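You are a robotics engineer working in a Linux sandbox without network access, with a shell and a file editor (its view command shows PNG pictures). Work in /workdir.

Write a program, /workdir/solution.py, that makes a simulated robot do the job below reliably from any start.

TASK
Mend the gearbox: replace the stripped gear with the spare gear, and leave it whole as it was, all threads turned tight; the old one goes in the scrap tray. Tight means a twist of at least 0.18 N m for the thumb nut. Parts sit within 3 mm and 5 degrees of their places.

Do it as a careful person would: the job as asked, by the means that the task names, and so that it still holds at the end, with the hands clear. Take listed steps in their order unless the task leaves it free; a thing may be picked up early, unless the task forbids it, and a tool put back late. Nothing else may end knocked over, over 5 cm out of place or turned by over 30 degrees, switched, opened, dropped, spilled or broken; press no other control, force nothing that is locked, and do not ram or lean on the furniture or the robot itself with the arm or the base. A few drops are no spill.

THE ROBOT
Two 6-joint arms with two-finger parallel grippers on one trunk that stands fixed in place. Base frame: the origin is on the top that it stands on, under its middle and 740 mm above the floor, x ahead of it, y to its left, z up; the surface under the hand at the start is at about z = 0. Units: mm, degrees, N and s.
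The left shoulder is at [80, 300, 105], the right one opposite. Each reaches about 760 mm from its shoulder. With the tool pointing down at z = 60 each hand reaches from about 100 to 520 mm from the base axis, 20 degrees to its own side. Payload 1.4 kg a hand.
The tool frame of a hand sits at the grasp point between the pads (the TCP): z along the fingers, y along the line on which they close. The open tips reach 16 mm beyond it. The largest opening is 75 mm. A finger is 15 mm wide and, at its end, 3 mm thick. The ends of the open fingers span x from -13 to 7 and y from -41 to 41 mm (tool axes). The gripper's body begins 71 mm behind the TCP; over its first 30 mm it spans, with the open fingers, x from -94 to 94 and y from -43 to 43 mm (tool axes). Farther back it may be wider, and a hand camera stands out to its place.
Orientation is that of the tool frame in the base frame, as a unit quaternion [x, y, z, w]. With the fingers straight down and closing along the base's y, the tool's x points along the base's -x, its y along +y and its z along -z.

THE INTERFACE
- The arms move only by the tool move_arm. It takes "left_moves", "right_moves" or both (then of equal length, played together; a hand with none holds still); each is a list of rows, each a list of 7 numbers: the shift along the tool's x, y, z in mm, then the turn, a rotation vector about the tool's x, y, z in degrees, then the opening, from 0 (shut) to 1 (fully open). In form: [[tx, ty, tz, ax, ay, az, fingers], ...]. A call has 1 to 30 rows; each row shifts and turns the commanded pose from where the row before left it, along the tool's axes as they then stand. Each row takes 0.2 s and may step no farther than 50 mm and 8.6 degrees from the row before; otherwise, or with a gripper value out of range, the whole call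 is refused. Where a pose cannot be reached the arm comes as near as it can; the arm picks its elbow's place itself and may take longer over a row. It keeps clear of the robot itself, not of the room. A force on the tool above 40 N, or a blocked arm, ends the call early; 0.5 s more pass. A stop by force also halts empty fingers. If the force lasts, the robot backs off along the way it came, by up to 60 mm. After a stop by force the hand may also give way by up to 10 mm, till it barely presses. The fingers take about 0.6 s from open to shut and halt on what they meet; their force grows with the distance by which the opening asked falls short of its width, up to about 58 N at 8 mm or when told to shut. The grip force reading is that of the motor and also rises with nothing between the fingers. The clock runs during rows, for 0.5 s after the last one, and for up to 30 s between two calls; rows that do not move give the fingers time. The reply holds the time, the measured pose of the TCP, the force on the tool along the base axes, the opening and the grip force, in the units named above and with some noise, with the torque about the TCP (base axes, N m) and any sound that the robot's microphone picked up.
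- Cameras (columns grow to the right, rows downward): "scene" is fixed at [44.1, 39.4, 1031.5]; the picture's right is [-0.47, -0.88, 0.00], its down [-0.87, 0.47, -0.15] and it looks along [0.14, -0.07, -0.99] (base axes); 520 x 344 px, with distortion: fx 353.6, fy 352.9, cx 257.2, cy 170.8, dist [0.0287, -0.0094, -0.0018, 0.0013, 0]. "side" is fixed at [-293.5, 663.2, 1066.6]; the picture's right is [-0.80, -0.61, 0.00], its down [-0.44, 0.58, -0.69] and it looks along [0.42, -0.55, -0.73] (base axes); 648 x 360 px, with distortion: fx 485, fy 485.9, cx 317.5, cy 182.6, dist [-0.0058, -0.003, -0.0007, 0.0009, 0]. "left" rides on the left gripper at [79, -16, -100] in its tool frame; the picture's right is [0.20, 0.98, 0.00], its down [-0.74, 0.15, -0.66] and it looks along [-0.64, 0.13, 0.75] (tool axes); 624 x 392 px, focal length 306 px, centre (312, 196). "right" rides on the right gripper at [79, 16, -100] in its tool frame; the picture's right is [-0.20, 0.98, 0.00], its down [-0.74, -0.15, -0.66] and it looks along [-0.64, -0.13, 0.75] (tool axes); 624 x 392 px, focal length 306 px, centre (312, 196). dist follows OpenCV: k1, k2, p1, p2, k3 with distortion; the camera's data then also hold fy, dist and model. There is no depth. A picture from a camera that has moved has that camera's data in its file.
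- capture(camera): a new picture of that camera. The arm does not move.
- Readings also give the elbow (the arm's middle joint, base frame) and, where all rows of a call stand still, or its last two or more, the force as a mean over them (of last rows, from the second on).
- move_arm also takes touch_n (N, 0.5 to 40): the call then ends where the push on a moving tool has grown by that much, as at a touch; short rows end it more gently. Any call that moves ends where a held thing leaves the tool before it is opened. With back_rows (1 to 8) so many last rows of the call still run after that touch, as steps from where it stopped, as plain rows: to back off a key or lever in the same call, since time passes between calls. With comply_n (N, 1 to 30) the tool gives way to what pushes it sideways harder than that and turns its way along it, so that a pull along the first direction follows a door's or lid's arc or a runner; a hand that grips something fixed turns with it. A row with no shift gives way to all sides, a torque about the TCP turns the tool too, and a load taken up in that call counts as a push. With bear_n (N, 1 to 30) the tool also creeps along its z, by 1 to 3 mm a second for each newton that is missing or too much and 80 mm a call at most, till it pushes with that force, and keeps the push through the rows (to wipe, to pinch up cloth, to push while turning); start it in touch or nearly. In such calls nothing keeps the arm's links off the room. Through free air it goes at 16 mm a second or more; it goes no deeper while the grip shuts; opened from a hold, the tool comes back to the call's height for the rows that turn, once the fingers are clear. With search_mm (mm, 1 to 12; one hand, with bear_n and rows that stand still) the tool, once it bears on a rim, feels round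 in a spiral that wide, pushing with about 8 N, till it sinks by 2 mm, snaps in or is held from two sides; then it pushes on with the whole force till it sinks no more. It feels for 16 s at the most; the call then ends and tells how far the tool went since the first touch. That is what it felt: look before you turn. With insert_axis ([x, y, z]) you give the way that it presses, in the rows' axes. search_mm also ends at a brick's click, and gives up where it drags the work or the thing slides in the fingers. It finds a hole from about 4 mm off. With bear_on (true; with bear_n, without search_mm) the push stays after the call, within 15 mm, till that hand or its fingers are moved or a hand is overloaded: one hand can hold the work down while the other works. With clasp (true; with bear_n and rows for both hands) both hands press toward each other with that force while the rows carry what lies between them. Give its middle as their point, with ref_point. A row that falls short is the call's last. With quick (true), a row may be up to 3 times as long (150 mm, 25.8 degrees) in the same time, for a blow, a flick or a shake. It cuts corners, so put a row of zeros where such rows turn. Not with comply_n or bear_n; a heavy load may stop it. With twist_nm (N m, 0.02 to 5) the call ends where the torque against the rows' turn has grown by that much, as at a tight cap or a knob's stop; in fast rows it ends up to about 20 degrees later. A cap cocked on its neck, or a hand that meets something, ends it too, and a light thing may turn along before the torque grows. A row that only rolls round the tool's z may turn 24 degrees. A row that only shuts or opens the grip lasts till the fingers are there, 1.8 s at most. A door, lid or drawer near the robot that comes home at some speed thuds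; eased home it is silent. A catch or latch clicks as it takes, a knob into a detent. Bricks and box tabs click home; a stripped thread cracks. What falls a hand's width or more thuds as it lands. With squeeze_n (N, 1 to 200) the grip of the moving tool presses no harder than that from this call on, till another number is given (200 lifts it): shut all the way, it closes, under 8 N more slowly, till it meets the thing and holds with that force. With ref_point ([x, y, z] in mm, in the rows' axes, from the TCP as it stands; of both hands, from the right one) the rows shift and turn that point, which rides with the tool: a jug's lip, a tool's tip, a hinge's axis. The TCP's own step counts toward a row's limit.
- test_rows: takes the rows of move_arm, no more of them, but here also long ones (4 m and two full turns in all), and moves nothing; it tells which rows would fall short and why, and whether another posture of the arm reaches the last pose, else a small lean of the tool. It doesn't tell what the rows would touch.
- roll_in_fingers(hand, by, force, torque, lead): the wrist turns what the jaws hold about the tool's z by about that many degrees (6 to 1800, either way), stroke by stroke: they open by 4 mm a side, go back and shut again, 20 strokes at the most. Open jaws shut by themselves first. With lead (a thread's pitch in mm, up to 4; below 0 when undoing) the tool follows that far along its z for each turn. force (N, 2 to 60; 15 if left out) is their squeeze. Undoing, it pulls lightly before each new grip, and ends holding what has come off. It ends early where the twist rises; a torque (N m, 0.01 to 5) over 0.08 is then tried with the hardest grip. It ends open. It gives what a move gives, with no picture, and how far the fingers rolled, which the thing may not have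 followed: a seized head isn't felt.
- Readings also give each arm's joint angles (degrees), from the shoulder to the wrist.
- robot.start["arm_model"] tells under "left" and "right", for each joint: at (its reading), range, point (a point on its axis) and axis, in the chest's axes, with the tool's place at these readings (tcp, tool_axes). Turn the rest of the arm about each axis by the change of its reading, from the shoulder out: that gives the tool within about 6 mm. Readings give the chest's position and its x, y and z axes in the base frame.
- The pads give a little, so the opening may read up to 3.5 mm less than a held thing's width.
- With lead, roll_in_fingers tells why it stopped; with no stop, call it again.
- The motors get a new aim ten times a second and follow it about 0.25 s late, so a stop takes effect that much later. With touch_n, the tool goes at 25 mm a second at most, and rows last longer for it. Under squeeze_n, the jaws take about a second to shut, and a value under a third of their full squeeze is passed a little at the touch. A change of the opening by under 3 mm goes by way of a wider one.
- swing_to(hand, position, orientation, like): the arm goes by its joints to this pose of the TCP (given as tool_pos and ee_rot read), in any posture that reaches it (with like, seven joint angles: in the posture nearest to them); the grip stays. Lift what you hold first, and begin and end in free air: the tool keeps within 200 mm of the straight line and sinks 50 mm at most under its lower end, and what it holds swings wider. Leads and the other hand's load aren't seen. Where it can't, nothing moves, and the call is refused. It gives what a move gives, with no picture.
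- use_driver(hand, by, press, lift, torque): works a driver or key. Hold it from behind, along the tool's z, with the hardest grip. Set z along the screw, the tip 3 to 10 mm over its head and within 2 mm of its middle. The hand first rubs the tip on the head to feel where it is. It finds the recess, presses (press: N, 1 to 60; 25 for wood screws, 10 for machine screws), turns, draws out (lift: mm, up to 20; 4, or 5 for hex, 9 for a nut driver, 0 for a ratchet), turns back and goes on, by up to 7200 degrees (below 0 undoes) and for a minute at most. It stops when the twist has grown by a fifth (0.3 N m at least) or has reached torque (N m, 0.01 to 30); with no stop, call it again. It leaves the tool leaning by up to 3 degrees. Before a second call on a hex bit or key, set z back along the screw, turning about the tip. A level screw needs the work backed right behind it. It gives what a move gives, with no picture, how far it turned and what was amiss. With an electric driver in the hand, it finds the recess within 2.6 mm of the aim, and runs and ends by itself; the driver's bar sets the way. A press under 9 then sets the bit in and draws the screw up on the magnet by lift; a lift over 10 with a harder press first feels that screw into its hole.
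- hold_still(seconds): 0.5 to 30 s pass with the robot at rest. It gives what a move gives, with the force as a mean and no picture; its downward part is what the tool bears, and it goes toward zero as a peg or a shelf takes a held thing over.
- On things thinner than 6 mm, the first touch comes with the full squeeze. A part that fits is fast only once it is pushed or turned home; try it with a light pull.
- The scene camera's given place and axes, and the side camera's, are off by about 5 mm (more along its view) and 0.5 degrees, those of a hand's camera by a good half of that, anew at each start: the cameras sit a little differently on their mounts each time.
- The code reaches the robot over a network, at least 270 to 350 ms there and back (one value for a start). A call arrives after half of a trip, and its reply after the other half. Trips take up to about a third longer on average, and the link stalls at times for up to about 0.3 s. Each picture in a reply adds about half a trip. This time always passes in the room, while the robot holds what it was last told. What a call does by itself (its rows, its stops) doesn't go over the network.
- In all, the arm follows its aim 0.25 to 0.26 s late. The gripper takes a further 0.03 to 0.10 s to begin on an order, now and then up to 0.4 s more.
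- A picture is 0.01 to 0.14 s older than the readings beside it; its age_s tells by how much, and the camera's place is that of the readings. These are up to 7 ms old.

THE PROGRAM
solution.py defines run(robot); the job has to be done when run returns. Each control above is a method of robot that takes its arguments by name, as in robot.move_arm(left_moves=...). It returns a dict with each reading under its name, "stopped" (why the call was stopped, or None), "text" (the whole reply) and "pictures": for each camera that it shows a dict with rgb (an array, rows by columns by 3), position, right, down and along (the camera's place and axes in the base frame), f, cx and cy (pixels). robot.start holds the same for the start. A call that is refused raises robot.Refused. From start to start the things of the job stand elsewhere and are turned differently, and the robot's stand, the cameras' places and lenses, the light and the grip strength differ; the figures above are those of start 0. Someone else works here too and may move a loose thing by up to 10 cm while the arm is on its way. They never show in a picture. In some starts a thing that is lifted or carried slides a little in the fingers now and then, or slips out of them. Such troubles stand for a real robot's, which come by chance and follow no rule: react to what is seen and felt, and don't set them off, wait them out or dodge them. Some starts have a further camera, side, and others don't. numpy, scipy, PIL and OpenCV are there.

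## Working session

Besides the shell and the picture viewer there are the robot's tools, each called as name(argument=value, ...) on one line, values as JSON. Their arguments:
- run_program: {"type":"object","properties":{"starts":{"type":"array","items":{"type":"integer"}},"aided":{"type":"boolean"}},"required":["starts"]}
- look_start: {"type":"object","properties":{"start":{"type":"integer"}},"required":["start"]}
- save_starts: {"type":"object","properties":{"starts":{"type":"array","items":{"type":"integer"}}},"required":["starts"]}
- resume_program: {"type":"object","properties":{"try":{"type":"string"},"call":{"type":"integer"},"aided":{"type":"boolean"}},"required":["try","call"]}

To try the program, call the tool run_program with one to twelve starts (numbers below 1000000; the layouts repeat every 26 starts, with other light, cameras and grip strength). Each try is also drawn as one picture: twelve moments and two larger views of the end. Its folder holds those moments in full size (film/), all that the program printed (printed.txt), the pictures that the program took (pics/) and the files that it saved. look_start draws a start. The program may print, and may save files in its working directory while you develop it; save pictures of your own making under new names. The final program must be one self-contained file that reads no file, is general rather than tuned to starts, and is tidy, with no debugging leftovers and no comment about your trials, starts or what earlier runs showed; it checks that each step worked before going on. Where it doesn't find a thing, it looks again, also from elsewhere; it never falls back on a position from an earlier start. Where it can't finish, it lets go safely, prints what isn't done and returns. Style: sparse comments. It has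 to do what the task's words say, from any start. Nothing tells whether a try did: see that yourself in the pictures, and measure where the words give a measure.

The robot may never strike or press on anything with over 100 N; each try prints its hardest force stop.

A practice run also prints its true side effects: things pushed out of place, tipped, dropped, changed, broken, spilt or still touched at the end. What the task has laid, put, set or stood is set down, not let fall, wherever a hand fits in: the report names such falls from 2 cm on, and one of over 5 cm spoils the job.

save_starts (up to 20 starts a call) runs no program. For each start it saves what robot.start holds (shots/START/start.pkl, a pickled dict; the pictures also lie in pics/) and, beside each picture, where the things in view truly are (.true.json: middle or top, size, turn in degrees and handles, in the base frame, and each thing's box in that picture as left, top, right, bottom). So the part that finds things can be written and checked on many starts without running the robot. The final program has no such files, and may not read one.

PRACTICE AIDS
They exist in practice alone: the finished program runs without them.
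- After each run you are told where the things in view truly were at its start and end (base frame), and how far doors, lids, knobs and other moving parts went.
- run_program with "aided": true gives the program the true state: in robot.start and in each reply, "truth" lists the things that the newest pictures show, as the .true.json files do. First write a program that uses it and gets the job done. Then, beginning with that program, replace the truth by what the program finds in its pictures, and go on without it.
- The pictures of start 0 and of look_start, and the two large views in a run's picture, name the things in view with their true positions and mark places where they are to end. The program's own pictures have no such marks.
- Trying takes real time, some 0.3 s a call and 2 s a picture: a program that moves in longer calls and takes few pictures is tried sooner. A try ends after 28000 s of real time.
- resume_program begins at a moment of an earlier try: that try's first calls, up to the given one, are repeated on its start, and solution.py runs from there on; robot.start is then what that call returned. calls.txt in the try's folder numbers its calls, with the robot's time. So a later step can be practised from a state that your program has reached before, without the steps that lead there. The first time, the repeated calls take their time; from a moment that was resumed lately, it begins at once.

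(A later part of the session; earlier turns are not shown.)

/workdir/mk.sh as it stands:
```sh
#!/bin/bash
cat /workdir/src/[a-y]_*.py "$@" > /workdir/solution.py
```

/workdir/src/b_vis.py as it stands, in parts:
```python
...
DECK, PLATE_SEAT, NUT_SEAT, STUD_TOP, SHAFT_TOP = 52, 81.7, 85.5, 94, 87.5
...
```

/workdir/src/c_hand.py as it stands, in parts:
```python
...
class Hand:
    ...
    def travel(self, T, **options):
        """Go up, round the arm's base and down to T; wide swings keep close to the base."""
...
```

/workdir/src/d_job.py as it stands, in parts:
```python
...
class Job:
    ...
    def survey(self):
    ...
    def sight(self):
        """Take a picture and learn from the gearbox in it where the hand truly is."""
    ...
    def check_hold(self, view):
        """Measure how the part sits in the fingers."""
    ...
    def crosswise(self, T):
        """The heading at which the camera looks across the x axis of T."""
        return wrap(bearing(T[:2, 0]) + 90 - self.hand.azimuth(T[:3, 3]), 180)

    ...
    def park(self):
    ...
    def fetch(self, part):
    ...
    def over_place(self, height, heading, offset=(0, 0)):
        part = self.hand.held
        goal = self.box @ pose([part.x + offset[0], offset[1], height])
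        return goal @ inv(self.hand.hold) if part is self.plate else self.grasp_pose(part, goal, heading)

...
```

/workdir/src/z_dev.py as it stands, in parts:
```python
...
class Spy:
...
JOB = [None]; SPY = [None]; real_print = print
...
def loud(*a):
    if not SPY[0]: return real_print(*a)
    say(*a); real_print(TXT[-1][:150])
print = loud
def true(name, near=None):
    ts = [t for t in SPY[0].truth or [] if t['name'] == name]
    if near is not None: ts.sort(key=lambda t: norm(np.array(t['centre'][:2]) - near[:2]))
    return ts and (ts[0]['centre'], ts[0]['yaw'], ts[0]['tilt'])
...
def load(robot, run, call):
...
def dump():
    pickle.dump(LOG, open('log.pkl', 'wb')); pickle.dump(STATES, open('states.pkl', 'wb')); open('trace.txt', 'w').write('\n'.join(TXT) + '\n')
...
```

run_program(starts=[0,1,2,3,4,5,7,9], aided=true)

```text
start 0: the program ran to its end; ended at 982 s after 562 calls; force stops 0; side effects: none; picture: runs/020_start0/film.png
truly, at the start (base frame, mm): output gear middle [280.0, -164.0, 66.0], turned -90.0 degrees; spare gear middle [268.0, -291.0, 14.0], turned 103.0 degrees; bearing plate middle [280.0, -137.0, 87.0], turned -90.0 degrees; thumb nut middle [280.0, -65.0, 92.0], turned -90.0 degrees; thumb nut middle [280.0, -209.0, 92.0], turned -90.0 degrees; stripped gear middle [280.0, -126.0, 66.0], turned -90.0 degrees; scrap top [145.0, 133.0, 4.0], turned -123.0 degrees; gearbox leaflet middle [520.0, -37.0, 133.0], turned -83.0 degrees; scrap tray middle [145.0, 133.0, 14.0], turned -123.0 degrees; box of circlips middle [650.0, -488.0, 37.0], turned -92.0 degrees; cross screwdriver middle [390.0, 699.0, 101.0], turned -90.0 degrees; box of motor brushes middle [658.0, -623.0, 37.0], turned -87.0 degrees
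truly, at the end (base frame, mm): output gear middle [280.0, -164.0, 66.0], turned -91.0 degrees; spare gear middle [280.0, -126.0, 66.0], turned 141.0 degrees; bearing plate middle [280.0, -137.0, 87.0], turned -90.0 degrees; thumb nut middle [280.0, -65.0, 91.0], turned 116.0 degrees; thumb nut middle [280.0, -209.0, 91.0], turned 136.0 degrees; stripped gear middle [143.0, 135.0, 18.0], turned -14.0 degrees; scrap top [145.0, 133.0, 4.0], turned -123.0 degrees; scrap tray middle [145.0, 133.0, 14.0], turned -123.0 degrees; cross screwdriver middle [390.0, 699.0, 101.0], turned -90.0 degrees; tool block middle [390.0, 740.0, 35.0], turned -90.0 degrees
[84 181s] DROP thumb nut remove [139. -99.  40.] [([130.0, -98.0, 7.0], 0), ([280.0, -209.0, 92.0], 0)]
[84 181s] the thumb nut slipped out of the fingers; trying again
[153 321s]   !! ['heard: thud']
[155 324s] DROP thumb nut remove [ 332. -356.  145.] [([130.0, -98.0, 7.0], 0), ([315.0, -328.0, 7.0], 0)]
[155 324s] the thumb nut slipped out of the fingers; trying again
[174 351s]   !! ['heard: thud']
[176 354s] DROP bearing plate remove [ 410. -349.   78.] [([389.0, -339.0, 7.0], 0)]
[176 354s] the bearing plate slipped out of the fingers; trying again
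[204 400s] DROP stripped gear scrap [152. 138.  60.] [([146.0, 138.0, 18.0], 0)]
[204 400s] the stripped gear slipped out of the fingers; trying again
[214 420s] the stripped gear is no longer where it was seen; trying again
[272 501s]   !! ['heard: thud']
[274 504s] DROP spare gear install [ 302. -170.  146.] [([279.0, -249.0, 14.0], 0)]
[274 504s] the spare gear slipped out of the fingers; trying again
[355 606s] DROP bearing plate install [ 292. -125.  116.] [([280.0, -137.0, 87.0], 0)]
[355 606s] the bearing plate slipped out of the fingers; trying again
[376 634s] DROP thumb nut fasten [ 293. -208.  125.] [([130.0, -98.0, 7.0], 0), ([280.0, -209.0, 98.0], 0)]
[376 634s] the thumb nut slipped out of the fingers; trying again
[480 819s] DROP thumb nut fasten [292. -65. 125.] [([280.0, -65.0, 98.0], 0), ([280.0, -209.0, 91.0], 0)]
[480 819s] the thumb nut slipped out of the fingers; trying again
[562 981s] end

start 1: the program ran to its end; ended at 862 s after 456 calls; force stops 0; side effects: none; picture: runs/020_start1/film.png
truly, at the start (base frame, mm): motor pinion middle [299.0, -115.0, 61.0], turned -45.0 degrees; output gear middle [349.0, -166.0, 66.0], turned -45.0 degrees; spare gear middle [352.0, -379.0, 14.0], turned -124.0 degrees; bearing plate middle [330.0, -146.0, 87.0], turned -45.0 degrees; thumb nut middle [279.0, -95.0, 92.0], turned -45.0 degrees; thumb nut middle [381.0, -197.0, 92.0], turned -45.0 degrees; stripped gear middle [323.0, -139.0, 66.0], turned -45.0 degrees; scrap top [161.0, -19.0, 4.0], turned -104.0 degrees; gearbox leaflet middle [485.0, 14.0, 133.0], turned -48.0 degrees; scrap tray middle [161.0, -19.0, 14.0], turned -104.0 degrees
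truly, at the end (base frame, mm): motor pinion middle [299.0, -115.0, 61.0], turned -44.0 degrees; output gear middle [349.0, -166.0, 66.0], turned -45.0 degrees; spare gear middle [322.0, -139.0, 66.0], turned -20.0 degrees; bearing plate middle [276.0, -165.0, 67.0], turned -92.0 degrees; thumb nut middle [310.0, -260.0, 7.0], turned -121.0 degrees; thumb nut middle [279.0, -406.0, 7.0], turned -151.0 degrees; stripped gear middle [161.0, -18.0, 18.0], turned -22.0 degrees; scrap top [161.0, -19.0, 4.0], turned -104.0 degrees; scrap tray middle [161.0, -19.0, 14.0], turned -104.0 degrees
[80 182s]   !! ['heard: thud']
[82 184s] DROP thumb nut remove [ 304. -292.  146.] [([310.0, -260.0, 7.0], 0), ([381.0, -197.0, 92.0], 0)]
[82 184s] the thumb nut slipped out of the fingers; trying again
[152 336s]   !! ['heard: thud']
[154 339s] DROP thumb nut remove [ 263. -422.  124.] [([310.0, -260.0, 7.0], 0), ([279.0, -406.0, 7.0], 0)]
[154 339s] the thumb nut slipped out of the fingers; trying again
[187 388s] DROP bearing plate remove [ 140. -122.   22.] [([150.0, -129.0, 7.0], 0)]
[239 466s]   !! ['heard: thud']
[241 469s] DROP spare gear install [ 343. -184.  143.] [([363.0, -284.0, 14.0], 0)]
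[241 469s] the spare gear slipped out of the fingers; trying again
[330 590s] DROP bearing plate install [ 323. -139.  121.] [([276.0, -165.0, 67.0], 20)]
[330 590s] the bearing plate slipped out of the fingers; trying again
[361 654s] the bearing plate was not found; trying again
[392 720s] the bearing plate was not found; trying again
[423 785s] the bearing plate was not found; trying again
[454 851s] the bearing plate was not found; giving up
[454 851s] Stopped: the bearing plate could not be handled. Not done: put the bearing plate back, tighten a thumb nut, tighten a thumb nut.
[456 862s] end

start 2: the program ran to its end; ended at 538 s after 284 calls; force stops 0; side effects: sd old was dropped, not set down; picture: runs/020_start2/film.png
truly, at the start (base frame, mm): motor pinion middle [380.0, 196.0, 61.0], turned -135.0 degrees; output gear middle [329.0, 146.0, 66.0], turned -135.0 degrees; spare gear middle [163.0, 73.0, 14.0], turned 96.0 degrees; bearing plate middle [349.0, 165.0, 87.0], turned -135.0 degrees; thumb nut middle [400.0, 216.0, 92.0], turned -135.0 degrees; thumb nut middle [298.0, 114.0, 92.0], turned -135.0 degrees; stripped gear middle [356.0, 172.0, 66.0], turned -135.0 degrees; scrap top [540.0, 256.0, 4.0], turned -117.0 degrees; box of circlips middle [362.0, -345.0, 37.0], turned -137.0 degrees; box of motor brushes middle [273.0, -446.0, 37.0], turned -132.0 degrees; scrap tray middle [540.0, 256.0, 14.0], turned -117.0 degrees; gearbox leaflet middle [552.0, -19.0, 133.0], turned -128.0 degrees
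truly, at the end (base frame, mm): motor pinion middle [380.0, 196.0, 61.0], turned -135.0 degrees; output gear middle [329.0, 146.0, 66.0], turned -135.0 degrees; spare gear middle [163.0, 73.0, 14.0], turned 96.0 degrees; bearing plate middle [182.0, -23.0, 7.0], turned -159.0 degrees; thumb nut middle [371.0, 239.0, 13.0], turned -116.0 degrees; thumb nut middle [277.0, 245.0, 7.0], turned -154.0 degrees; stripped gear middle [277.0, 369.0, 14.0], turned -115.0 degrees; scrap top [540.0, 256.0, 4.0], turned -117.0 degrees; box of motor brushes middle [273.0, -446.0, 37.0], turned -132.0 degrees; box of circlips middle [362.0, -345.0, 37.0], turned -137.0 degrees
[81 178s] DROP thumb nut remove [358. 254. 145.] [([371.0, 239.0, 13.0], 0), ([298.0, 114.0, 92.0], 0)]
[81 178s] the thumb nut slipped out of the fingers; trying again
[148 322s]   !! ['heard: thud']
[150 325s] DROP thumb nut remove [259. 291. 145.] [([371.0, 239.0, 13.0], 0), ([277.0, 245.0, 7.0], 0)]
[150 325s] the thumb nut slipped out of the fingers; trying again
[179 369s] DROP bearing plate remove [195. -13.  38.] [([182.0, -23.0, 7.0], 0)]
[179 369s] the bearing plate slipped out of the fingers; trying again
[198 403s]   !! ['heard: thud']
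[200 406s] DROP stripped gear scrap [528. 264. 148.] [([278.0, 369.0, 14.0], 180)]
[200 406s] the stripped gear slipped out of the fingers; trying again
[225 449s] the stripped gear is no longer where it was seen; trying again
[245 477s] the stripped gear is no longer where it was seen; trying again
[264 505s] no grip on the stripped gear; trying again
[282 530s] the stripped gear is no longer where it was seen; giving up
[282 530s] Stopped: the stripped gear could not be handled. Not done: scrap the stripped gear, fit the spare gear, put the bearing plate back, tighten
[284 537s] end

start 3: the program ran to its end; ended at 548 s after 301 calls; force stops 2, the hardest at 44 N; side effects: none; picture: runs/020_start3/film.png
truly, at the start (base frame, mm): motor pinion middle [380.0, 196.0, 61.0], turned -135.0 degrees; output gear middle [329.0, 146.0, 66.0], turned -135.0 degrees; spare gear middle [257.0, 362.0, 14.0], turned 164.0 degrees; bearing plate middle [349.0, 165.0, 87.0], turned -135.0 degrees; thumb nut middle [400.0, 216.0, 92.0], turned -135.0 degrees; thumb nut middle [298.0, 114.0, 92.0], turned -135.0 degrees; stripped gear middle [356.0, 172.0, 66.0], turned -135.0 degrees; scrap top [487.0, 332.0, 4.0], turned 121.0 degrees; scrap tray middle [487.0, 332.0, 14.0], turned 121.0 degrees; box of circlips middle [362.0, -345.0, 37.0], turned -137.0 degrees; box of motor brushes middle [273.0, -446.0, 37.0], turned -132.0 degrees; gearbox leaflet middle [621.0, 69.0, 133.0], turned -121.0 degrees
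truly, at the end (base frame, mm): motor pinion middle [380.0, 196.0, 61.0], turned -135.0 degrees; output gear middle [329.0, 146.0, 66.0], turned -135.0 degrees; spare gear middle [257.0, 362.0, 14.0], turned 164.0 degrees; bearing plate middle [170.0, -19.0, 7.0], turned -161.0 degrees; thumb nut middle [254.0, 282.0, 7.0], turned 157.0 degrees; thumb nut middle [359.0, 378.0, 7.0], turned -160.0 degrees; stripped gear middle [357.0, 251.0, 14.0], turned -31.0 degrees; scrap top [487.0, 332.0, 4.0], turned 121.0 degrees; box of motor brushes middle [273.0, -446.0, 37.0], turned -132.0 degrees; box of circlips middle [362.0, -345.0, 37.0], turned -137.0 degrees; scrap tray middle [487.0, 332.0, 14.0], turned 121.0 degrees
[83 180s] DROP thumb nut remove [253. 275.  39.] [([254.0, 282.0, 7.0], 0), ([298.0, 114.0, 92.0], 0)]
[83 180s] the thumb nut slipped out of the fingers; trying again
[149 322s] DROP thumb nut remove [358. 371.  56.] [([254.0, 282.0, 7.0], 0), ([359.0, 378.0, 7.0], 0)]
[149 322s] the thumb nut slipped out of the fingers; trying again
[171 357s] DROP bearing plate remove [180. -22.  36.] [([170.0, -19.0, 7.0], 0)]
[171 357s] the bearing plate slipped out of the fingers; trying again
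[195 395s] DROP stripped gear scrap [472. 325. 146.] [([371.0, 260.0, 14.0], 180)]
[195 395s] the stripped gear slipped out of the fingers; trying again
[229 444s]   !! ['stopped in row 1 (left hand): the force on the tool passed its limit at 43 N (the readings are from after the stop); the commanded p
[231 447s] no grip on the stripped gear; trying again
[250 473s]   !! ['stopped in row 3 (left hand): the force on the tool passed its limit at 44 N (the readings are from after the stop); the commanded p
[260 484s] no grip on the stripped gear; trying again
[278 508s] the stripped gear is no longer where it was seen; trying again
[299 537s] the stripped gear is no longer where it was seen; giving up
[299 537s] Stopped: the stripped gear could not be handled. Not done: scrap the stripped gear, fit the spare gear, put the bearing plate back, tighten
[301 548s] end

start 4: the program ran to its end; ended at 697 s after 323 calls; force stops 0; side effects: sd old was dropped, not set down; picture: runs/020_start4/film.png
truly, at the start (base frame, mm): motor pinion middle [230.0, -93.0, 61.0], turned -90.0 degrees; output gear middle [230.0, -164.0, 66.0], turned -90.0 degrees; spare gear middle [311.0, -361.0, 14.0], turned -127.0 degrees; bearing plate middle [230.0, -137.0, 87.0], turned -90.0 degrees; thumb nut middle [230.0, -65.0, 92.0], turned -90.0 degrees; thumb nut middle [230.0, -209.0, 92.0], turned -90.0 degrees; stripped gear middle [230.0, -126.0, 66.0], turned -90.0 degrees; scrap top [103.0, 126.0, 4.0], turned -63.0 degrees; box of circlips middle [600.0, -488.0, 37.0], turned -92.0 degrees; gearbox leaflet middle [537.0, -24.0, 133.0], turned -86.0 degrees; scrap tray middle [103.0, 126.0, 14.0], turned -63.0 degrees; box of motor brushes middle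 [608.0, -623.0, 37.0], turned -87.0 degrees; cross screwdriver middle [340.0, 699.0, 101.0], turned -90.0 degrees
truly, at the end (base frame, mm): motor pinion middle [230.0, -93.0, 61.0], turned -90.0 degrees; output gear middle [230.0, -164.0, 66.0], turned -90.0 degrees; spare gear middle [241.0, -380.0, 14.0], turned 161.0 degrees; bearing plate middle [242.0, -439.0, 7.0], turned -144.0 degrees; thumb nut middle [381.0, -317.0, 7.0], turned 138.0 degrees; thumb nut middle [348.0, -340.0, 7.0], turned -164.0 degrees; stripped gear middle [178.0, -106.0, 17.0], turned 1.0 degrees; scrap top [103.0, 126.0, 4.0], turned -63.0 degrees; scrap tray middle [103.0, 126.0, 14.0], turned -63.0 degrees; cross screwdriver middle [340.0, 699.0, 101.0], turned -90.0 degrees; tool block middle [340.0, 740.0, 35.0], turned -90.0 degrees
[82 181s] DROP thumb nut remove [ 394. -317.   77.] [([383.0, -317.0, 67.0], 1), ([230.0, -209.0, 92.0], 0)]
[161 334s]   !! ['heard: thud']
[163 336s] DROP thumb nut remove [ 372. -384.  146.] [([381.0, -317.0, 7.0], 0), ([348.0, -340.0, 7.0], 0)]
[163 336s] the thumb nut slipped out of the fingers; trying again
[181 366s]   !! ['heard: thud']
[183 369s] DROP bearing plate remove [ 214. -482.  145.] [([242.0, -439.0, 7.0], 0)]
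[183 369s] the bearing plate slipped out of the fingers; trying again
[206 412s] DROP stripped gear scrap [108. 106. 144.] [([178.0, -106.0, 17.0], 140)]
[206 412s] the stripped gear slipped out of the fingers; trying again
[234 478s] the stripped gear was not found; trying again
[262 547s] the stripped gear was not found; trying again
[290 616s] the stripped gear was not found; trying again
[321 688s] the stripped gear was not found; giving up
[321 688s] Stopped: the stripped gear could not be handled. Not done: scrap the stripped gear, fit the spare gear, put the bearing plate back, tighten
[323 697s] end

start 5: the program ran to its end; ended at 548 s after 302 calls; force stops 0; side effects: none; picture: runs/020_start5/film.png
truly, at the start (base frame, mm): output gear middle [259.0, 75.0, 66.0], turned -135.0 degrees; spare gear middle [148.0, -54.0, 14.0], turned 60.0 degrees; bearing plate middle [278.0, 94.0, 87.0], turned -135.0 degrees; thumb nut middle [329.0, 145.0, 92.0], turned -135.0 degrees; thumb nut middle [227.0, 43.0, 92.0], turned -135.0 degrees; stripped gear middle [285.0, 102.0, 66.0], turned -135.0 degrees; scrap top [386.0, 307.0, 4.0], turned -165.0 degrees; scrap tray middle [386.0, 307.0, 14.0], turned -165.0 degrees; box of circlips middle [292.0, -415.0, 37.0], turned -137.0 degrees; gearbox leaflet middle [576.0, -18.0, 133.0], turned -147.0 degrees; box of motor brushes middle [202.0, -517.0, 37.0], turned -132.0 degrees
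truly, at the end (base frame, mm): motor pinion middle [309.0, 125.0, 61.0], turned -135.0 degrees; output gear middle [259.0, 75.0, 66.0], turned -135.0 degrees; spare gear middle [148.0, -54.0, 14.0], turned 60.0 degrees; bearing plate middle [228.0, 411.0, 7.0], turned -54.0 degrees; thumb nut middle [272.0, 272.0, 7.0], turned -170.0 degrees; thumb nut middle [270.0, 227.0, 7.0], turned -88.0 degrees; stripped gear middle [296.0, 222.0, 14.0], turned 78.0 degrees; scrap top [386.0, 307.0, 4.0], turned -165.0 degrees; box of motor brushes middle [202.0, -517.0, 37.0], turned -132.0 degrees; box of circlips middle [292.0, -415.0, 37.0], turned -137.0 degrees; scrap tray middle [386.0, 307.0, 14.0], turned -165.0 degrees
[81 179s]   !! ['heard: thud']
[83 182s] DROP thumb nut remove [257. 299. 123.] [([273.0, 270.0, 7.0], 0), ([227.0, 43.0, 92.0], 0)]
[83 182s] the thumb nut slipped out of the fingers; trying again
[154 327s] DROP thumb nut remove [305. 246. 145.] [([272.0, 272.0, 7.0], 0), ([271.0, 229.0, 7.0], 180)]
[154 327s] the thumb nut slipped out of the fingers; trying again
[177 365s] DROP bearing plate remove [220. 429.  49.] [([228.0, 411.0, 7.0], 0)]
[177 365s] the bearing plate slipped out of the fingers; trying again
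[198 401s]   !! ['heard: thud']
[200 404s] DROP stripped gear scrap [358. 246. 145.] [([300.0, 225.0, 14.0], 177)]
[200 404s] the stripped gear slipped out of the fingers; trying again
[225 443s] the stripped gear is no longer where it was seen; trying again
[250 476s] no grip on the stripped gear; trying again
[278 512s] no grip on the stripped gear; trying again
[300 540s] the stripped gear is no longer where it was seen; giving up
[300 540s] Stopped: the stripped gear could not be handled. Not done: scrap the stripped gear, fit the spare gear, put the bearing plate back, tighten
[302 548s] end

start 7: the program ran to its end; ended at 748 s after 336 calls; force stops 0; side effects: sd old was dropped, not set down; picture: runs/020_start7/film.png
truly, at the start (base frame, mm): motor pinion middle [280.0, -43.0, 61.0], turned -90.0 degrees; output gear middle [280.0, -114.0, 66.0], turned -90.0 degrees; spare gear middle [174.0, -381.0, 14.0], turned -156.0 degrees; bearing plate middle [280.0, -87.0, 87.0], turned -90.0 degrees; thumb nut middle [280.0, -15.0, 92.0], turned -90.0 degrees; thumb nut middle [280.0, -159.0, 92.0], turned -90.0 degrees; stripped gear middle [280.0, -76.0, 66.0], turned -90.0 degrees; scrap top [197.0, 184.0, 4.0], turned -63.0 degrees; scrap tray middle [197.0, 184.0, 14.0], turned -63.0 degrees; gearbox leaflet middle [585.0, -80.0, 133.0], turned -84.0 degrees; box of circlips middle [650.0, -438.0, 37.0], turned -92.0 degrees; box of motor brushes middle [658.0, -573.0, 37.0], turned -87.0 degrees
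truly, at the end (base frame, mm): motor pinion middle [280.0, -43.0, 61.0], turned -90.0 degrees; output gear middle [280.0, -114.0, 66.0], turned -90.0 degrees; spare gear middle [174.0, -381.0, 14.0], turned -156.0 degrees; bearing plate middle [371.0, -205.0, 7.0], turned -88.0 degrees; thumb nut middle [129.0, -91.0, 7.0], turned -148.0 degrees; thumb nut middle [279.0, -270.0, 7.0], turned -156.0 degrees; stripped gear middle [188.0, 169.0, 21.0], turned 18.0 degrees; scrap top [198.0, 186.0, 4.0], turned -64.0 degrees; scrap tray middle [198.0, 186.0, 14.0], turned -64.0 degrees
[76 173s]   !! ['heard: thud']
[78 176s] DROP thumb nut remove [130. -92.  56.] [([129.0, -91.0, 7.0], 0), ([280.0, -159.0, 92.0], 0)]
[78 176s] the thumb nut slipped out of the fingers; trying again
[152 329s] DROP thumb nut remove [ 284. -300.   50.] [([129.0, -91.0, 7.0], 0), ([279.0, -270.0, 7.0], 180)]
[152 329s] the thumb nut slipped out of the fingers; trying again
[170 357s] DROP bearing plate remove [ 397. -276.  145.] [([371.0, -205.0, 7.0], 0)]
[170 357s] the bearing plate slipped out of the fingers; trying again
[191 396s]   !! ['heard: thud']
[193 399s] DROP stripped gear scrap [192. 162. 145.] [([188.0, 169.0, 21.0], 140)]
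[193 399s] the stripped gear slipped out of the fingers; trying again
[228 483s] the stripped gear was not found; trying again
[263 567s] the stripped gear was not found; trying again
[299 653s] the stripped gear was not found; trying again
[334 737s] the stripped gear was not found; giving up
[334 737s] Stopped: the stripped gear could not be handled. Not done: scrap the stripped gear, fit the spare gear, put the bearing plate back, tighten
[336 748s] end

start 9: the program ran to its end; ended at 683 s after 322 calls; force stops 0; side effects: sd old was dropped, not set down; picture: runs/020_start9/film.png
truly, at the start (base frame, mm): motor pinion middle [309.0, 125.0, 61.0], turned -135.0 degrees; output gear middle [259.0, 75.0, 66.0], turned -135.0 degrees; spare gear middle [400.0, 180.0, 14.0], turned -44.0 degrees; bearing plate middle [278.0, 94.0, 87.0], turned -135.0 degrees; thumb nut middle [329.0, 145.0, 92.0], turned -135.0 degrees; thumb nut middle [227.0, 43.0, 92.0], turned -135.0 degrees; stripped gear middle [285.0, 102.0, 66.0], turned -135.0 degrees; scrap top [469.0, 311.0, 4.0], turned -148.0 degrees; scrap tray middle [469.0, 311.0, 14.0], turned -148.0 degrees; box of circlips middle [292.0, -415.0, 37.0], turned -137.0 degrees; gearbox leaflet middle [516.0, -29.0, 133.0], turned -154.0 degrees; box of motor brushes middle [202.0, -517.0, 37.0], turned -132.0 degrees
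truly, at the end (base frame, mm): motor pinion middle [309.0, 125.0, 61.0], turned -135.0 degrees; output gear middle [259.0, 75.0, 66.0], turned -135.0 degrees; spare gear middle [400.0, 180.0, 14.0], turned -44.0 degrees; bearing plate middle [201.0, 108.0, 7.0], turned -138.0 degrees; thumb nut middle [283.0, 236.0, 7.0], turned -148.0 degrees; thumb nut middle [332.0, 274.0, 7.0], turned -146.0 degrees; stripped gear middle [477.0, 306.0, 18.0], turned -69.0 degrees; scrap top [469.0, 311.0, 4.0], turned -148.0 degrees; box of motor brushes middle [202.0, -517.0, 37.0], turned -132.0 degrees; box of circlips middle [292.0, -415.0, 37.0], turned -137.0 degrees; scrap tray middle [469.0, 311.0, 14.0], turned -148.0 degrees
[78 175s]   !! ['heard: thud']
[80 178s] DROP thumb nut remove [275. 270. 146.] [([283.0, 236.0, 7.0], 0), ([227.0, 43.0, 92.0], 0)]
[80 178s] the thumb nut slipped out of the fingers; trying again
[150 326s]   !! ['heard: thud']
[152 328s] DROP thumb nut remove [347. 315. 102.] [([283.0, 236.0, 7.0], 0), ([332.0, 274.0, 7.0], 0)]
[152 328s] the thumb nut slipped out of the fingers; trying again
[171 359s] DROP bearing plate remove [128. 105. 144.] [([201.0, 108.0, 7.0], 180)]
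[171 359s] the bearing plate slipped out of the fingers; trying again
[191 393s]   !! ['heard: thud']
[193 396s] DROP stripped gear scrap [479. 318. 102.] [([477.0, 306.0, 18.0], 0)]
[193 396s] the stripped gear slipped out of the fingers; trying again
[224 462s] the stripped gear was not found; trying again
[256 532s] the stripped gear was not found; trying again
[288 603s] the stripped gear was not found; trying again
[320 672s] the stripped gear was not found; giving up
[320 672s] Stopped: the stripped gear could not be handled. Not done: scrap the stripped gear, fit the spare gear, put the bearing plate back, tighten
[322 683s] end
```

```bash
cd /workdir && cat > t12.py <<'EOF'
import pickle, glob, sys, numpy as np
names=['nut0','nut1','plate','old','spare','tray']
for f in sorted(glob.glob(f'runs/{sys.argv[1]}*/log.pkl')):
    L=pickle.load(open(f,'rb')); out=[]; prev=None
    for e in L:
        if e['name']!='capture' or 'hold' not in e: continue
        if e['held'] is None: prev=None; continue
        if prev is not None and prev['held']==e['held']:
            d=e['hold'][:3,3]-prev['hold'][:3,3]; a=np.degrees(np.arccos(np.clip(e['hold'][:3,2]@prev['hold'][:3,2],-1,1)))
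            if d[2]>1.0 or a>2.5: out.append(f"{prev['call']}:{names[e['held']]} {d.round(1)} {a:.0f}")
        prev=e
    if out: print(f.split('/')[1], *out[:6], sep=' | ')
EOF
python3 t12.py 01[5-7] | cut -c1-300
```

```text
015_start0 | 334:nut1 [ 1.9 -0.5  3.2] 0 | 361:nut1 [ 1.8 -0.8  2.8] 0 | 385:nut1 [ 2.  -0.5  2.9] 0 | 409:nut1 [ 1.7 -0.6  2.8] 0
015_start12 | 220:spare [0.6 0.2 1.8] 0 | 326:nut1 [ 2.3 -0.4  3.6] 0
015_start20 | 289:nut1 [0.8 0.  2.1] 0 | 341:nut1 [ 1.9 -1.2  2.7] 0 | 344:nut1 [-0.7 -0.5  1.1] 0
015_start22 | 396:nut1 [ 1.8 -0.6  3.6] 0
015_start4 | 393:nut1 [2.7 0.7 3.8] 0 | 396:nut1 [-0.7 -0.4  1.1] 0
015_start7 | 383:nut1 [2.3 0.7 4.1] 0
015_start8 | 364:nut1 [1.1 0.2 2.8] 0 | 389:nut1 [2.4 0.5 3.7] 0 | 413:nut1 [0.9 0.5 3.2] 0 | 437:nut1 [1.4 0.  3.2] 0
016_start28 | 318:nut1 [0.4 1.1 1.3] 0
016_start39 | 337:nut1 [0.9 0.1 2.5] 0
017_start53 | 182:plate [-0.1 -0.6  2. ] 0
```

```bash
cd /workdir && cat > src/zz_t.py <<'EOF'


def run(robot):
    robot = SPY[0] = Spy(robot); job = JOB[0] = Job(robot)
    try:
        job.survey(); part = job.spare
        for i in range(16):
            try:
                job.fetch(part); h0 = job.hand.hold.copy()
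                job.hand.travel(job.over_place(STUD_TOP + 15, job.crosswise(job.box)))
                job.check_hold(job.sight()[0])
                job.park()
                d = (job.hand.hold - h0)[:3, 3]
                if d[2] > 1.2 or h0[2, 3] > part.grip + 1.5: loud('slide', i, d, h0[2, 3])
            except Trouble as t:
                robot.capture(camera='scene'); loud(i, t, true(part.name))
                if job.hand.held: job.park()
    finally: dump()
EOF
./mk.sh src/z_dev.py src/zz_t.py
```

```text
(no output)
```

run_program(starts=[25,51,77,103,129,155,181,207,233,259,285,311], aided=true)

```text
start 25: the program ran to its end; ended at 685 s after 485 calls; force stops 0; side effects: none; picture: runs/021_start25/film.png
truly, at the start (base frame, mm): motor pinion middle [299.0, -115.0, 61.0], turned -45.0 degrees; output gear middle [349.0, -166.0, 66.0], turned -45.0 degrees; spare gear middle [195.0, -342.0, 14.0], turned -116.0 degrees; bearing plate middle [330.0, -146.0, 87.0], turned -45.0 degrees; thumb nut middle [279.0, -95.0, 92.0], turned -45.0 degrees; thumb nut middle [381.0, -197.0, 92.0], turned -45.0 degrees; stripped gear middle [323.0, -139.0, 66.0], turned -45.0 degrees; scrap top [169.0, -10.0, 4.0], turned -21.0 degrees; gearbox leaflet middle [441.0, 31.0, 133.0], turned -55.0 degrees; scrap tray middle [169.0, -10.0, 14.0], turned -21.0 degrees
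truly, at the end (base frame, mm): motor pinion middle [299.0, -115.0, 61.0], turned -45.0 degrees; output gear middle [349.0, -166.0, 66.0], turned -45.0 degrees; spare gear middle [300.0, -339.0, 14.0], turned -10.0 degrees; bearing plate middle [330.0, -146.0, 87.0], turned -45.0 degrees; thumb nut middle [279.0, -95.0, 92.0], turned -45.0 degrees; thumb nut middle [381.0, -197.0, 92.0], turned -45.0 degrees; stripped gear middle [323.0, -139.0, 66.0], turned -45.0 degrees; scrap top [169.0, -10.0, 4.0], turned -21.0 degrees; cross screwdriver middle [-183.0, 522.0, 101.0], turned -45.0 degrees; tool block middle [-212.0, 552.0, 35.0], turned -45.0 degrees; scrap tray middle [169.0, -10.0, 14.0], turned -21.0 degrees; gearbox leaflet middle [441.0, 31.0, 133.0], turned -55.0 degrees; track roller middle [-325.0, 502.0, 12.0], turned -45.0 degrees

start 51: the program ran to its end; ended at 659 s after 492 calls; force stops 0; side effects: none; picture: runs/021_start51/film.png
truly, at the start (base frame, mm): output gear middle [349.0, -166.0, 66.0], turned -45.0 degrees; spare gear middle [195.0, -342.0, 14.0], turned -116.0 degrees; bearing plate middle [330.0, -146.0, 87.0], turned -45.0 degrees; thumb nut middle [279.0, -95.0, 92.0], turned -45.0 degrees; thumb nut middle [381.0, -197.0, 92.0], turned -45.0 degrees; stripped gear middle [323.0, -139.0, 66.0], turned -45.0 degrees; scrap top [169.0, -10.0, 4.0], turned -21.0 degrees; gearbox leaflet middle [441.0, 31.0, 133.0], turned -55.0 degrees; scrap tray middle [169.0, -10.0, 14.0], turned -21.0 degrees
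truly, at the end (base frame, mm): output gear middle [349.0, -166.0, 66.0], turned -45.0 degrees; spare gear middle [256.0, -303.0, 14.0], turned -165.0 degrees; bearing plate middle [330.0, -146.0, 87.0], turned -45.0 degrees; thumb nut middle [279.0, -95.0, 92.0], turned -45.0 degrees; thumb nut middle [381.0, -197.0, 92.0], turned -45.0 degrees; stripped gear middle [323.0, -139.0, 66.0], turned -45.0 degrees; scrap top [169.0, -10.0, 4.0], turned -21.0 degrees; cross screwdriver middle [-183.0, 522.0, 101.0], turned -45.0 degrees; scrap tray middle [169.0, -10.0, 14.0], turned -21.0 degrees; tool block middle [-212.0, 552.0, 35.0], turned -45.0 degrees; electric cross screwdriver middle [-243.0, 581.0, 159.0], turned -45.0 degrees; way bar (green end pushed in: it drives in; red: o middle [-246.0, 577.0, 108.0], slid to 5.0 (shut -5.0, open 5.0); gearbox leaflet middle [441.0, 31.0, 133.0], turned -55.0 degrees
truly, parts that move: way bar (green end pushed in: it drives in; red: o slides from -5 (shut) to 5 (open) mm: 5 at the start, 5 to 5 on the way, 5 at the end

start 77: the program ran to its end; ended at 145 s after 112 calls; force stops 0; side effects: none; picture: runs/021_start77/film.png
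truly, at the start (base frame, mm): output gear middle [349.0, -166.0, 66.0], turned -45.0 degrees; spare gear middle [195.0, -342.0, 14.0], turned -116.0 degrees; bearing plate middle [330.0, -146.0, 87.0], turned -45.0 degrees; thumb nut middle [279.0, -95.0, 92.0], turned -45.0 degrees; thumb nut middle [381.0, -197.0, 92.0], turned -45.0 degrees; stripped gear middle [323.0, -139.0, 66.0], turned -45.0 degrees; scrap top [169.0, -10.0, 4.0], turned -21.0 degrees; gearbox leaflet middle [441.0, 31.0, 133.0], turned -55.0 degrees; scrap tray middle [169.0, -10.0, 14.0], turned -21.0 degrees
truly, at the end (base frame, mm): output gear middle [349.0, -166.0, 66.0], turned -45.0 degrees; spare gear middle [195.0, -342.0, 14.0], turned -116.0 degrees; bearing plate middle [330.0, -146.0, 87.0], turned -45.0 degrees; thumb nut middle [279.0, -95.0, 92.0], turned -45.0 degrees; thumb nut middle [381.0, -197.0, 92.0], turned -45.0 degrees; stripped gear middle [323.0, -139.0, 66.0], turned -45.0 degrees; scrap top [169.0, -10.0, 4.0], turned -21.0 degrees; cross screwdriver middle [-183.0, 522.0, 101.0], turned -45.0 degrees; tool block middle [-212.0, 552.0, 35.0], turned -45.0 degrees; scrap tray middle [169.0, -10.0, 14.0], turned -21.0 degrees; track roller middle [-325.0, 502.0, 12.0], turned -45.0 degrees; gearbox leaflet middle [441.0, 31.0, 133.0], turned -55.0 degrees
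, -116.0, 0)
[57 87s]   !! ["right hand out of reach, approached as far as the arm can: row 2 (row 2: the arm would meet the robot's body; short by 6.0 mm and 0.0 
[58 87s] 6 the right arm does not get to [ 197. -347.   53.] ([195.0, -342.0, 14.0], -116.0, 0)
[63 94s]   !! ["right hand out of reach, approached as far as the arm can: row 2 (row 2: the arm would meet the robot's body; short by 9.0 mm and 0.0 
[64 94s] 7 the right arm does not get to [ 195. -343.   54.] ([195.0, -342.0, 14.0], -116.0, 0)
[69 100s]   !! ["right hand out of reach, approached as far as the arm can: row 2 (row 2: the arm would meet the robot's body; short by 7.0 mm and 0.0
[70 100s] 8 the right arm does not get to [ 199. -346.   52.] ([195.0, -342.0, 14.0], -116.0, 0)
[75 106s]   !! ["right hand out of reach, approached as far as the arm can: row 2 (row 2: the arm would meet the robot's body; short by 4.0 mm and 0.0
[76 106s] 9 the right arm does not get to [ 195. -344.   52.] ([195.0, -342.0, 14.0], -116.0, 0)
[81 113s]   !! ["right hand out of reach, approached as far as the arm can: row 2 (row 2: the arm would meet the robot's body; short by 6.0 mm and 0.0
[82 113s] 10 the right arm does not get to [ 198. -346.   52.] ([195.0, -342.0, 14.0], -116.0, 0)
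[87 119s]   !! ["right hand out of reach, approached as far as the arm can: row 2 (row 2: the arm would meet the robot's body; short by 11.0 mm and 0.
[88 119s] 11 the right arm does not get to [ 196. -345.   54.] ([195.0, -342.0, 14.0], -116.0, 0)
[93 126s]   !! ["right hand out of reach, approached as far as the arm can: row 2 (row 2: the arm would meet the robot's body; short by 6.0 mm and 0.0
[94 126s] 12 the right arm does not get to [ 195. -345.   50.] ([195.0, -342.0, 14.0], -116.0, 0)
[99 132s]   !! ["right hand out of reach, approached as far as the arm can: row 2 (row 2: the arm would meet the robot's body; short by 6.0 mm and 0.0
[100 132s] 13 the right arm does not get to [ 195. -344.   53.] ([195.0, -342.0, 14.0], -116.0, 0)
[105 138s]   !! ["right hand out of reach, approached as far as the arm can: row 2 (row 2: the arm would meet the robot's body; short by 9.0 mm and 0.
[106 138s] 14 the right arm does not get to [ 197. -344.   54.] ([195.0, -342.0, 14.0], -116.0, 0)
[111 145s]   !! ["right hand out of reach, approached as far as the arm can: row 2 (row 2: the arm would meet the robot's body; short by 10.0 mm and 0
[112 145s] 15 the right arm does not get to [ 197. -346.   55.] ([195.0, -342.0, 14.0], -116.0, 0)

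start 103: the program ran to its end; ended at 715 s after 550 calls; force stops 0; side effects: none; picture: runs/021_start103/film.png
truly, at the start (base frame, mm): output gear middle [349.0, -166.0, 66.0], turned -45.0 degrees; spare gear middle [195.0, -342.0, 14.0], turned -116.0 degrees; bearing plate middle [330.0, -146.0, 87.0], turned -45.0 degrees; thumb nut middle [279.0, -95.0, 92.0], turned -45.0 degrees; thumb nut middle [381.0, -197.0, 92.0], turned -45.0 degrees; stripped gear middle [323.0, -139.0, 66.0], turned -45.0 degrees; scrap top [169.0, -10.0, 4.0], turned -21.0 degrees; gearbox leaflet middle [441.0, 31.0, 133.0], turned -55.0 degrees; scrap tray middle [169.0, -10.0, 14.0], turned -21.0 degrees
truly, at the end (base frame, mm): output gear middle [349.0, -166.0, 66.0], turned -45.0 degrees; spare gear middle [332.0, -355.0, 14.0], turned -8.0 degrees; bearing plate middle [330.0, -146.0, 87.0], turned -45.0 degrees; thumb nut middle [279.0, -95.0, 92.0], turned -45.0 degrees; thumb nut middle [381.0, -197.0, 92.0], turned -45.0 degrees; stripped gear middle [323.0, -139.0, 66.0], turned -45.0 degrees; scrap top [169.0, -10.0, 4.0], turned -21.0 degrees; cross screwdriver middle [-183.0, 522.0, 101.0], turned -45.0 degrees; tool block middle [-212.0, 552.0, 35.0], turned -45.0 degrees; scrap tray middle [169.0, -10.0, 14.0], turned -21.0 degrees; gearbox leaflet middle [441.0, 31.0, 133.0], turned -55.0 degrees; track roller middle [-325.0, 502.0, 12.0], turned -45.0 degrees
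[48 88s] slide 0 [ 0.31  0.09 -0.54] 35.06579885799609

start 129: the program ran to its end; ended at 678 s after 496 calls; force stops 0; side effects: none; picture: runs/021_start129/film.png
truly, at the start (base frame, mm): motor pinion middle [299.0, -115.0, 61.0], turned -45.0 degrees; output gear middle [349.0, -166.0, 66.0], turned -45.0 degrees; spare gear middle [195.0, -342.0, 14.0], turned -116.0 degrees; bearing plate middle [330.0, -146.0, 87.0], turned -45.0 degrees; thumb nut middle [279.0, -95.0, 92.0], turned -45.0 degrees; thumb nut middle [381.0, -197.0, 92.0], turned -45.0 degrees; stripped gear middle [323.0, -139.0, 66.0], turned -45.0 degrees; scrap top [169.0, -10.0, 4.0], turned -21.0 degrees; gearbox leaflet middle [441.0, 31.0, 133.0], turned -55.0 degrees; scrap tray middle [169.0, -10.0, 14.0], turned -21.0 degrees
truly, at the end (base frame, mm): motor pinion middle [299.0, -115.0, 61.0], turned -45.0 degrees; output gear middle [349.0, -166.0, 66.0], turned -45.0 degrees; spare gear middle [260.0, -310.0, 14.0], turned -46.0 degrees; bearing plate middle [330.0, -146.0, 87.0], turned -45.0 degrees; thumb nut middle [279.0, -95.0, 92.0], turned -45.0 degrees; thumb nut middle [381.0, -197.0, 92.0], turned -45.0 degrees; stripped gear middle [323.0, -139.0, 66.0], turned -45.0 degrees; scrap top [169.0, -10.0, 4.0], turned -21.0 degrees; scrap tray middle [169.0, -10.0, 14.0], turned -21.0 degrees; gearbox leaflet middle [441.0, 31.0, 133.0], turned -55.0 degrees

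start 155: the program ran to its end; ended at 647 s after 480 calls; force stops 0; side effects: none; picture: runs/021_start155/film.png
truly, at the start (base frame, mm): output gear middle [349.0, -166.0, 66.0], turned -45.0 degrees; spare gear middle [195.0, -342.0, 14.0], turned -116.0 degrees; bearing plate middle [330.0, -146.0, 87.0], turned -45.0 degrees; thumb nut middle [279.0, -95.0, 92.0], turned -45.0 degrees; thumb nut middle [381.0, -197.0, 92.0], turned -45.0 degrees; stripped gear middle [323.0, -139.0, 66.0], turned -45.0 degrees; scrap top [169.0, -10.0, 4.0], turned -21.0 degrees; gearbox leaflet middle [441.0, 31.0, 133.0], turned -55.0 degrees; scrap tray middle [169.0, -10.0, 14.0], turned -21.0 degrees
truly, at the end (base frame, mm): output gear middle [349.0, -166.0, 66.0], turned -45.0 degrees; spare gear middle [263.0, -314.0, 14.0], turned -49.0 degrees; bearing plate middle [330.0, -146.0, 87.0], turned -45.0 degrees; thumb nut middle [279.0, -95.0, 92.0], turned -45.0 degrees; thumb nut middle [381.0, -197.0, 92.0], turned -45.0 degrees; stripped gear middle [323.0, -139.0, 66.0], turned -45.0 degrees; scrap top [169.0, -10.0, 4.0], turned -21.0 degrees; cross screwdriver middle [-183.0, 522.0, 101.0], turned -45.0 degrees; scrap tray middle [169.0, -10.0, 14.0], turned -21.0 degrees; tool block middle [-212.0, 552.0, 35.0], turned -45.0 degrees; electric cross screwdriver middle [-243.0, 581.0, 159.0], turned -45.0 degrees; gearbox leaflet middle [441.0, 31.0, 133.0], turned -55.0 degrees; track roller middle [-325.0, 502.0, 12.0], turned -45.0 degrees

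start 181: the program ran to its end; ended at 747 s after 537 calls; force stops 0; side effects: none; picture: runs/021_start181/film.png
truly, at the start (base frame, mm): output gear middle [349.0, -166.0, 66.0], turned -45.0 degrees; spare gear middle [195.0, -342.0, 14.0], turned -116.0 degrees; bearing plate middle [330.0, -146.0, 87.0], turned -45.0 degrees; thumb nut middle [279.0, -95.0, 92.0], turned -45.0 degrees; thumb nut middle [381.0, -197.0, 92.0], turned -45.0 degrees; stripped gear middle [323.0, -139.0, 66.0], turned -45.0 degrees; scrap top [169.0, -10.0, 4.0], turned -21.0 degrees; gearbox leaflet middle [441.0, 31.0, 133.0], turned -55.0 degrees; scrap tray middle [169.0, -10.0, 14.0], turned -21.0 degrees
truly, at the end (base frame, mm): output gear middle [349.0, -166.0, 66.0], turned -45.0 degrees; spare gear middle [398.0, -355.0, 14.0], turned -24.0 degrees; bearing plate middle [330.0, -146.0, 87.0], turned -45.0 degrees; thumb nut middle [279.0, -95.0, 92.0], turned -45.0 degrees; thumb nut middle [381.0, -197.0, 92.0], turned -45.0 degrees; stripped gear middle [323.0, -139.0, 66.0], turned -45.0 degrees; scrap top [169.0, -10.0, 4.0], turned -21.0 degrees; cross screwdriver middle [-183.0, 522.0, 101.0], turned -45.0 degrees; tool block middle [-212.0, 552.0, 35.0], turned -45.0 degrees; gearbox leaflet middle [441.0, 31.0, 133.0], turned -55.0 degrees; scrap tray middle [169.0, -10.0, 14.0], turned -21.0 degrees; track roller middle [-325.0, 502.0, 12.0], turned -45.0 degrees

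start 207: the program ran to its end; ended at 697 s after 520 calls; force stops 0; side effects: none; picture: runs/021_start207/film.png
truly, at the start (base frame, mm): output gear middle [349.0, -166.0, 66.0], turned -45.0 degrees; spare gear middle [195.0, -342.0, 14.0], turned -116.0 degrees; bearing plate middle [330.0, -146.0, 87.0], turned -45.0 degrees; thumb nut middle [279.0, -95.0, 92.0], turned -45.0 degrees; thumb nut middle [381.0, -197.0, 92.0], turned -45.0 degrees; stripped gear middle [323.0, -139.0, 66.0], turned -45.0 degrees; scrap top [169.0, -10.0, 4.0], turned -21.0 degrees; gearbox leaflet middle [441.0, 31.0, 133.0], turned -55.0 degrees; scrap tray middle [169.0, -10.0, 14.0], turned -21.0 degrees
truly, at the end (base frame, mm): output gear middle [349.0, -166.0, 66.0], turned -45.0 degrees; spare gear middle [279.0, -323.0, 14.0], turned -172.0 degrees; bearing plate middle [330.0, -146.0, 87.0], turned -45.0 degrees; thumb nut middle [279.0, -95.0, 92.0], turned -45.0 degrees; thumb nut middle [381.0, -197.0, 92.0], turned -45.0 degrees; stripped gear middle [323.0, -139.0, 66.0], turned -45.0 degrees; scrap top [169.0, -10.0, 4.0], turned -21.0 degrees; scrap tray middle [169.0, -10.0, 14.0], turned -21.0 degrees; tool block middle [-212.0, 552.0, 35.0], turned -45.0 degrees; gearbox leaflet middle [441.0, 31.0, 133.0], turned -55.0 degrees

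start 233: the program ran to its end; ended at 654 s after 489 calls; force stops 0; side effects: none; picture: runs/021_start233/film.png
truly, at the start (base frame, mm): motor pinion middle [299.0, -115.0, 61.0], turned -45.0 degrees; output gear middle [349.0, -166.0, 66.0], turned -45.0 degrees; spare gear middle [195.0, -342.0, 14.0], turned -116.0 degrees; bearing plate middle [330.0, -146.0, 87.0], turned -45.0 degrees; thumb nut middle [279.0, -95.0, 92.0], turned -45.0 degrees; thumb nut middle [381.0, -197.0, 92.0], turned -45.0 degrees; stripped gear middle [323.0, -139.0, 66.0], turned -45.0 degrees; scrap top [169.0, -10.0, 4.0], turned -21.0 degrees; gearbox leaflet middle [441.0, 31.0, 133.0], turned -55.0 degrees; scrap tray middle [169.0, -10.0, 14.0], turned -21.0 degrees
truly, at the end (base frame, mm): motor pinion middle [299.0, -115.0, 61.0], turned -45.0 degrees; output gear middle [349.0, -166.0, 66.0], turned -45.0 degrees; spare gear middle [279.0, -323.0, 14.0], turned -173.0 degrees; bearing plate middle [330.0, -146.0, 87.0], turned -45.0 degrees; thumb nut middle [279.0, -95.0, 92.0], turned -45.0 degrees; thumb nut middle [381.0, -197.0, 92.0], turned -45.0 degrees; stripped gear middle [323.0, -139.0, 66.0], turned -45.0 degrees; scrap top [169.0, -10.0, 4.0], turned -21.0 degrees; cross screwdriver middle [-183.0, 522.0, 101.0], turned -45.0 degrees; scrap tray middle [169.0, -10.0, 14.0], turned -21.0 degrees; tool block middle [-212.0, 552.0, 35.0], turned -45.0 degrees; electric cross screwdriver middle [-243.0, 581.0, 159.0], turned -45.0 degrees; way bar (green end pushed in: it drives in; red: o middle [-246.0, 577.0, 108.0], slid to 5.0 (shut -5.0, open 5.0); gearbox leaflet middle [441.0, 31.0, 133.0], turned -55.0 degrees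; track roller middle [-325.0, 502.0, 12.0], turned -45.0 degrees
truly, parts that move: way bar (green end pushed in: it drives in; red: o slides from -5 (shut) to 5 (open) mm: 5 at the start, 5 to 5 on the way, 5 at the end

start 259: the program ran to its end; ended at 729 s after 531 calls; force stops 0; side effects: none; picture: runs/021_start259/film.png
truly, at the start (base frame, mm): output gear middle [349.0, -166.0, 66.0], turned -45.0 degrees; spare gear middle [195.0, -342.0, 14.0], turned -116.0 degrees; bearing plate middle [330.0, -146.0, 87.0], turned -45.0 degrees; thumb nut middle [279.0, -95.0, 92.0], turned -45.0 degrees; thumb nut middle [381.0, -197.0, 92.0], turned -45.0 degrees; stripped gear middle [323.0, -139.0, 66.0], turned -45.0 degrees; scrap top [169.0, -10.0, 4.0], turned -21.0 degrees; gearbox leaflet middle [441.0, 31.0, 133.0], turned -55.0 degrees; scrap tray middle [169.0, -10.0, 14.0], turned -21.0 degrees
truly, at the end (base frame, mm): output gear middle [349.0, -166.0, 66.0], turned -45.0 degrees; spare gear middle [343.0, -361.0, 14.0], turned -26.0 degrees; bearing plate middle [330.0, -146.0, 87.0], turned -45.0 degrees; thumb nut middle [279.0, -95.0, 92.0], turned -45.0 degrees; thumb nut middle [381.0, -197.0, 92.0], turned -45.0 degrees; stripped gear middle [323.0, -139.0, 66.0], turned -45.0 degrees; scrap top [169.0, -10.0, 4.0], turned -21.0 degrees; cross screwdriver middle [-183.0, 522.0, 101.0], turned -45.0 degrees; tool block middle [-212.0, 552.0, 35.0], turned -45.0 degrees; scrap tray middle [169.0, -10.0, 14.0], turned -21.0 degrees; gearbox leaflet middle [441.0, 31.0, 133.0], turned -55.0 degrees; track roller middle [-325.0, 502.0, 12.0], turned -45.0 degrees
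[206 308s] slide 5 [ 1.08 -0.02  2.6 ] 32.63879676140151
[311 442s] slide 8 [0.48 0.07 2.32] 32.247138009020695
[343 484s] slide 9 [0.58 0.01 2.95] 32.72905891736791

start 285: the program ran to its end; ended at 734 s after 502 calls; force stops 0; side effects: none; picture: runs/021_start285/film.png
truly, at the start (base frame, mm): output gear middle [349.0, -166.0, 66.0], turned -45.0 degrees; spare gear middle [195.0, -342.0, 14.0], turned -116.0 degrees; bearing plate middle [330.0, -146.0, 87.0], turned -45.0 degrees; thumb nut middle [279.0, -95.0, 92.0], turned -45.0 degrees; thumb nut middle [381.0, -197.0, 92.0], turned -45.0 degrees; stripped gear middle [323.0, -139.0, 66.0], turned -45.0 degrees; scrap top [169.0, -10.0, 4.0], turned -21.0 degrees; gearbox leaflet middle [441.0, 31.0, 133.0], turned -55.0 degrees; scrap tray middle [169.0, -10.0, 14.0], turned -21.0 degrees
truly, at the end (base frame, mm): output gear middle [349.0, -166.0, 66.0], turned -45.0 degrees; spare gear middle [334.0, -354.0, 14.0], turned -29.0 degrees; bearing plate middle [330.0, -146.0, 87.0], turned -45.0 degrees; thumb nut middle [279.0, -95.0, 92.0], turned -45.0 degrees; thumb nut middle [381.0, -197.0, 92.0], turned -45.0 degrees; stripped gear middle [323.0, -139.0, 66.0], turned -45.0 degrees; scrap top [169.0, -10.0, 4.0], turned -21.0 degrees; cross screwdriver middle [-183.0, 522.0, 101.0], turned -45.0 degrees; tool block middle [-212.0, 552.0, 35.0], turned -45.0 degrees; scrap tray middle [169.0, -10.0, 14.0], turned -21.0 degrees; gearbox leaflet middle [441.0, 31.0, 133.0], turned -55.0 degrees; track roller middle [-325.0, 502.0, 12.0], turned -45.0 degrees

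start 311: the program ran to its end; ended at 703 s after 506 calls; force stops 0; side effects: none; picture: runs/021_start311/film.png
truly, at the start (base frame, mm): output gear middle [349.0, -166.0, 66.0], turned -45.0 degrees; spare gear middle [195.0, -342.0, 14.0], turned -116.0 degrees; bearing plate middle [330.0, -146.0, 87.0], turned -45.0 degrees; thumb nut middle [279.0, -95.0, 92.0], turned -45.0 degrees; thumb nut middle [381.0, -197.0, 92.0], turned -45.0 degrees; stripped gear middle [323.0, -139.0, 66.0], turned -45.0 degrees; scrap top [169.0, -10.0, 4.0], turned -21.0 degrees; gearbox leaflet middle [441.0, 31.0, 133.0], turned -55.0 degrees; scrap tray middle [169.0, -10.0, 14.0], turned -21.0 degrees
truly, at the end (base frame, mm): output gear middle [349.0, -166.0, 66.0], turned -45.0 degrees; spare gear middle [294.0, -332.0, 14.0], turned -143.0 degrees; bearing plate middle [330.0, -146.0, 87.0], turned -45.0 degrees; thumb nut middle [279.0, -95.0, 92.0], turned -45.0 degrees; thumb nut middle [381.0, -197.0, 92.0], turned -45.0 degrees; stripped gear middle [323.0, -139.0, 66.0], turned -45.0 degrees; scrap top [169.0, -10.0, 4.0], turned -21.0 degrees; cross screwdriver middle [-183.0, 522.0, 101.0], turned -45.0 degrees; tool block middle [-212.0, 552.0, 35.0], turned -45.0 degrees; scrap tray middle [169.0, -10.0, 14.0], turned -21.0 degrees; electric cross screwdriver middle [-243.0, 581.0, 159.0], turned -45.0 degrees; gearbox leaflet middle [441.0, 31.0, 133.0], turned -55.0 degrees; track roller middle [-325.0, 502.0, 12.0], turned -45.0 degrees
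```

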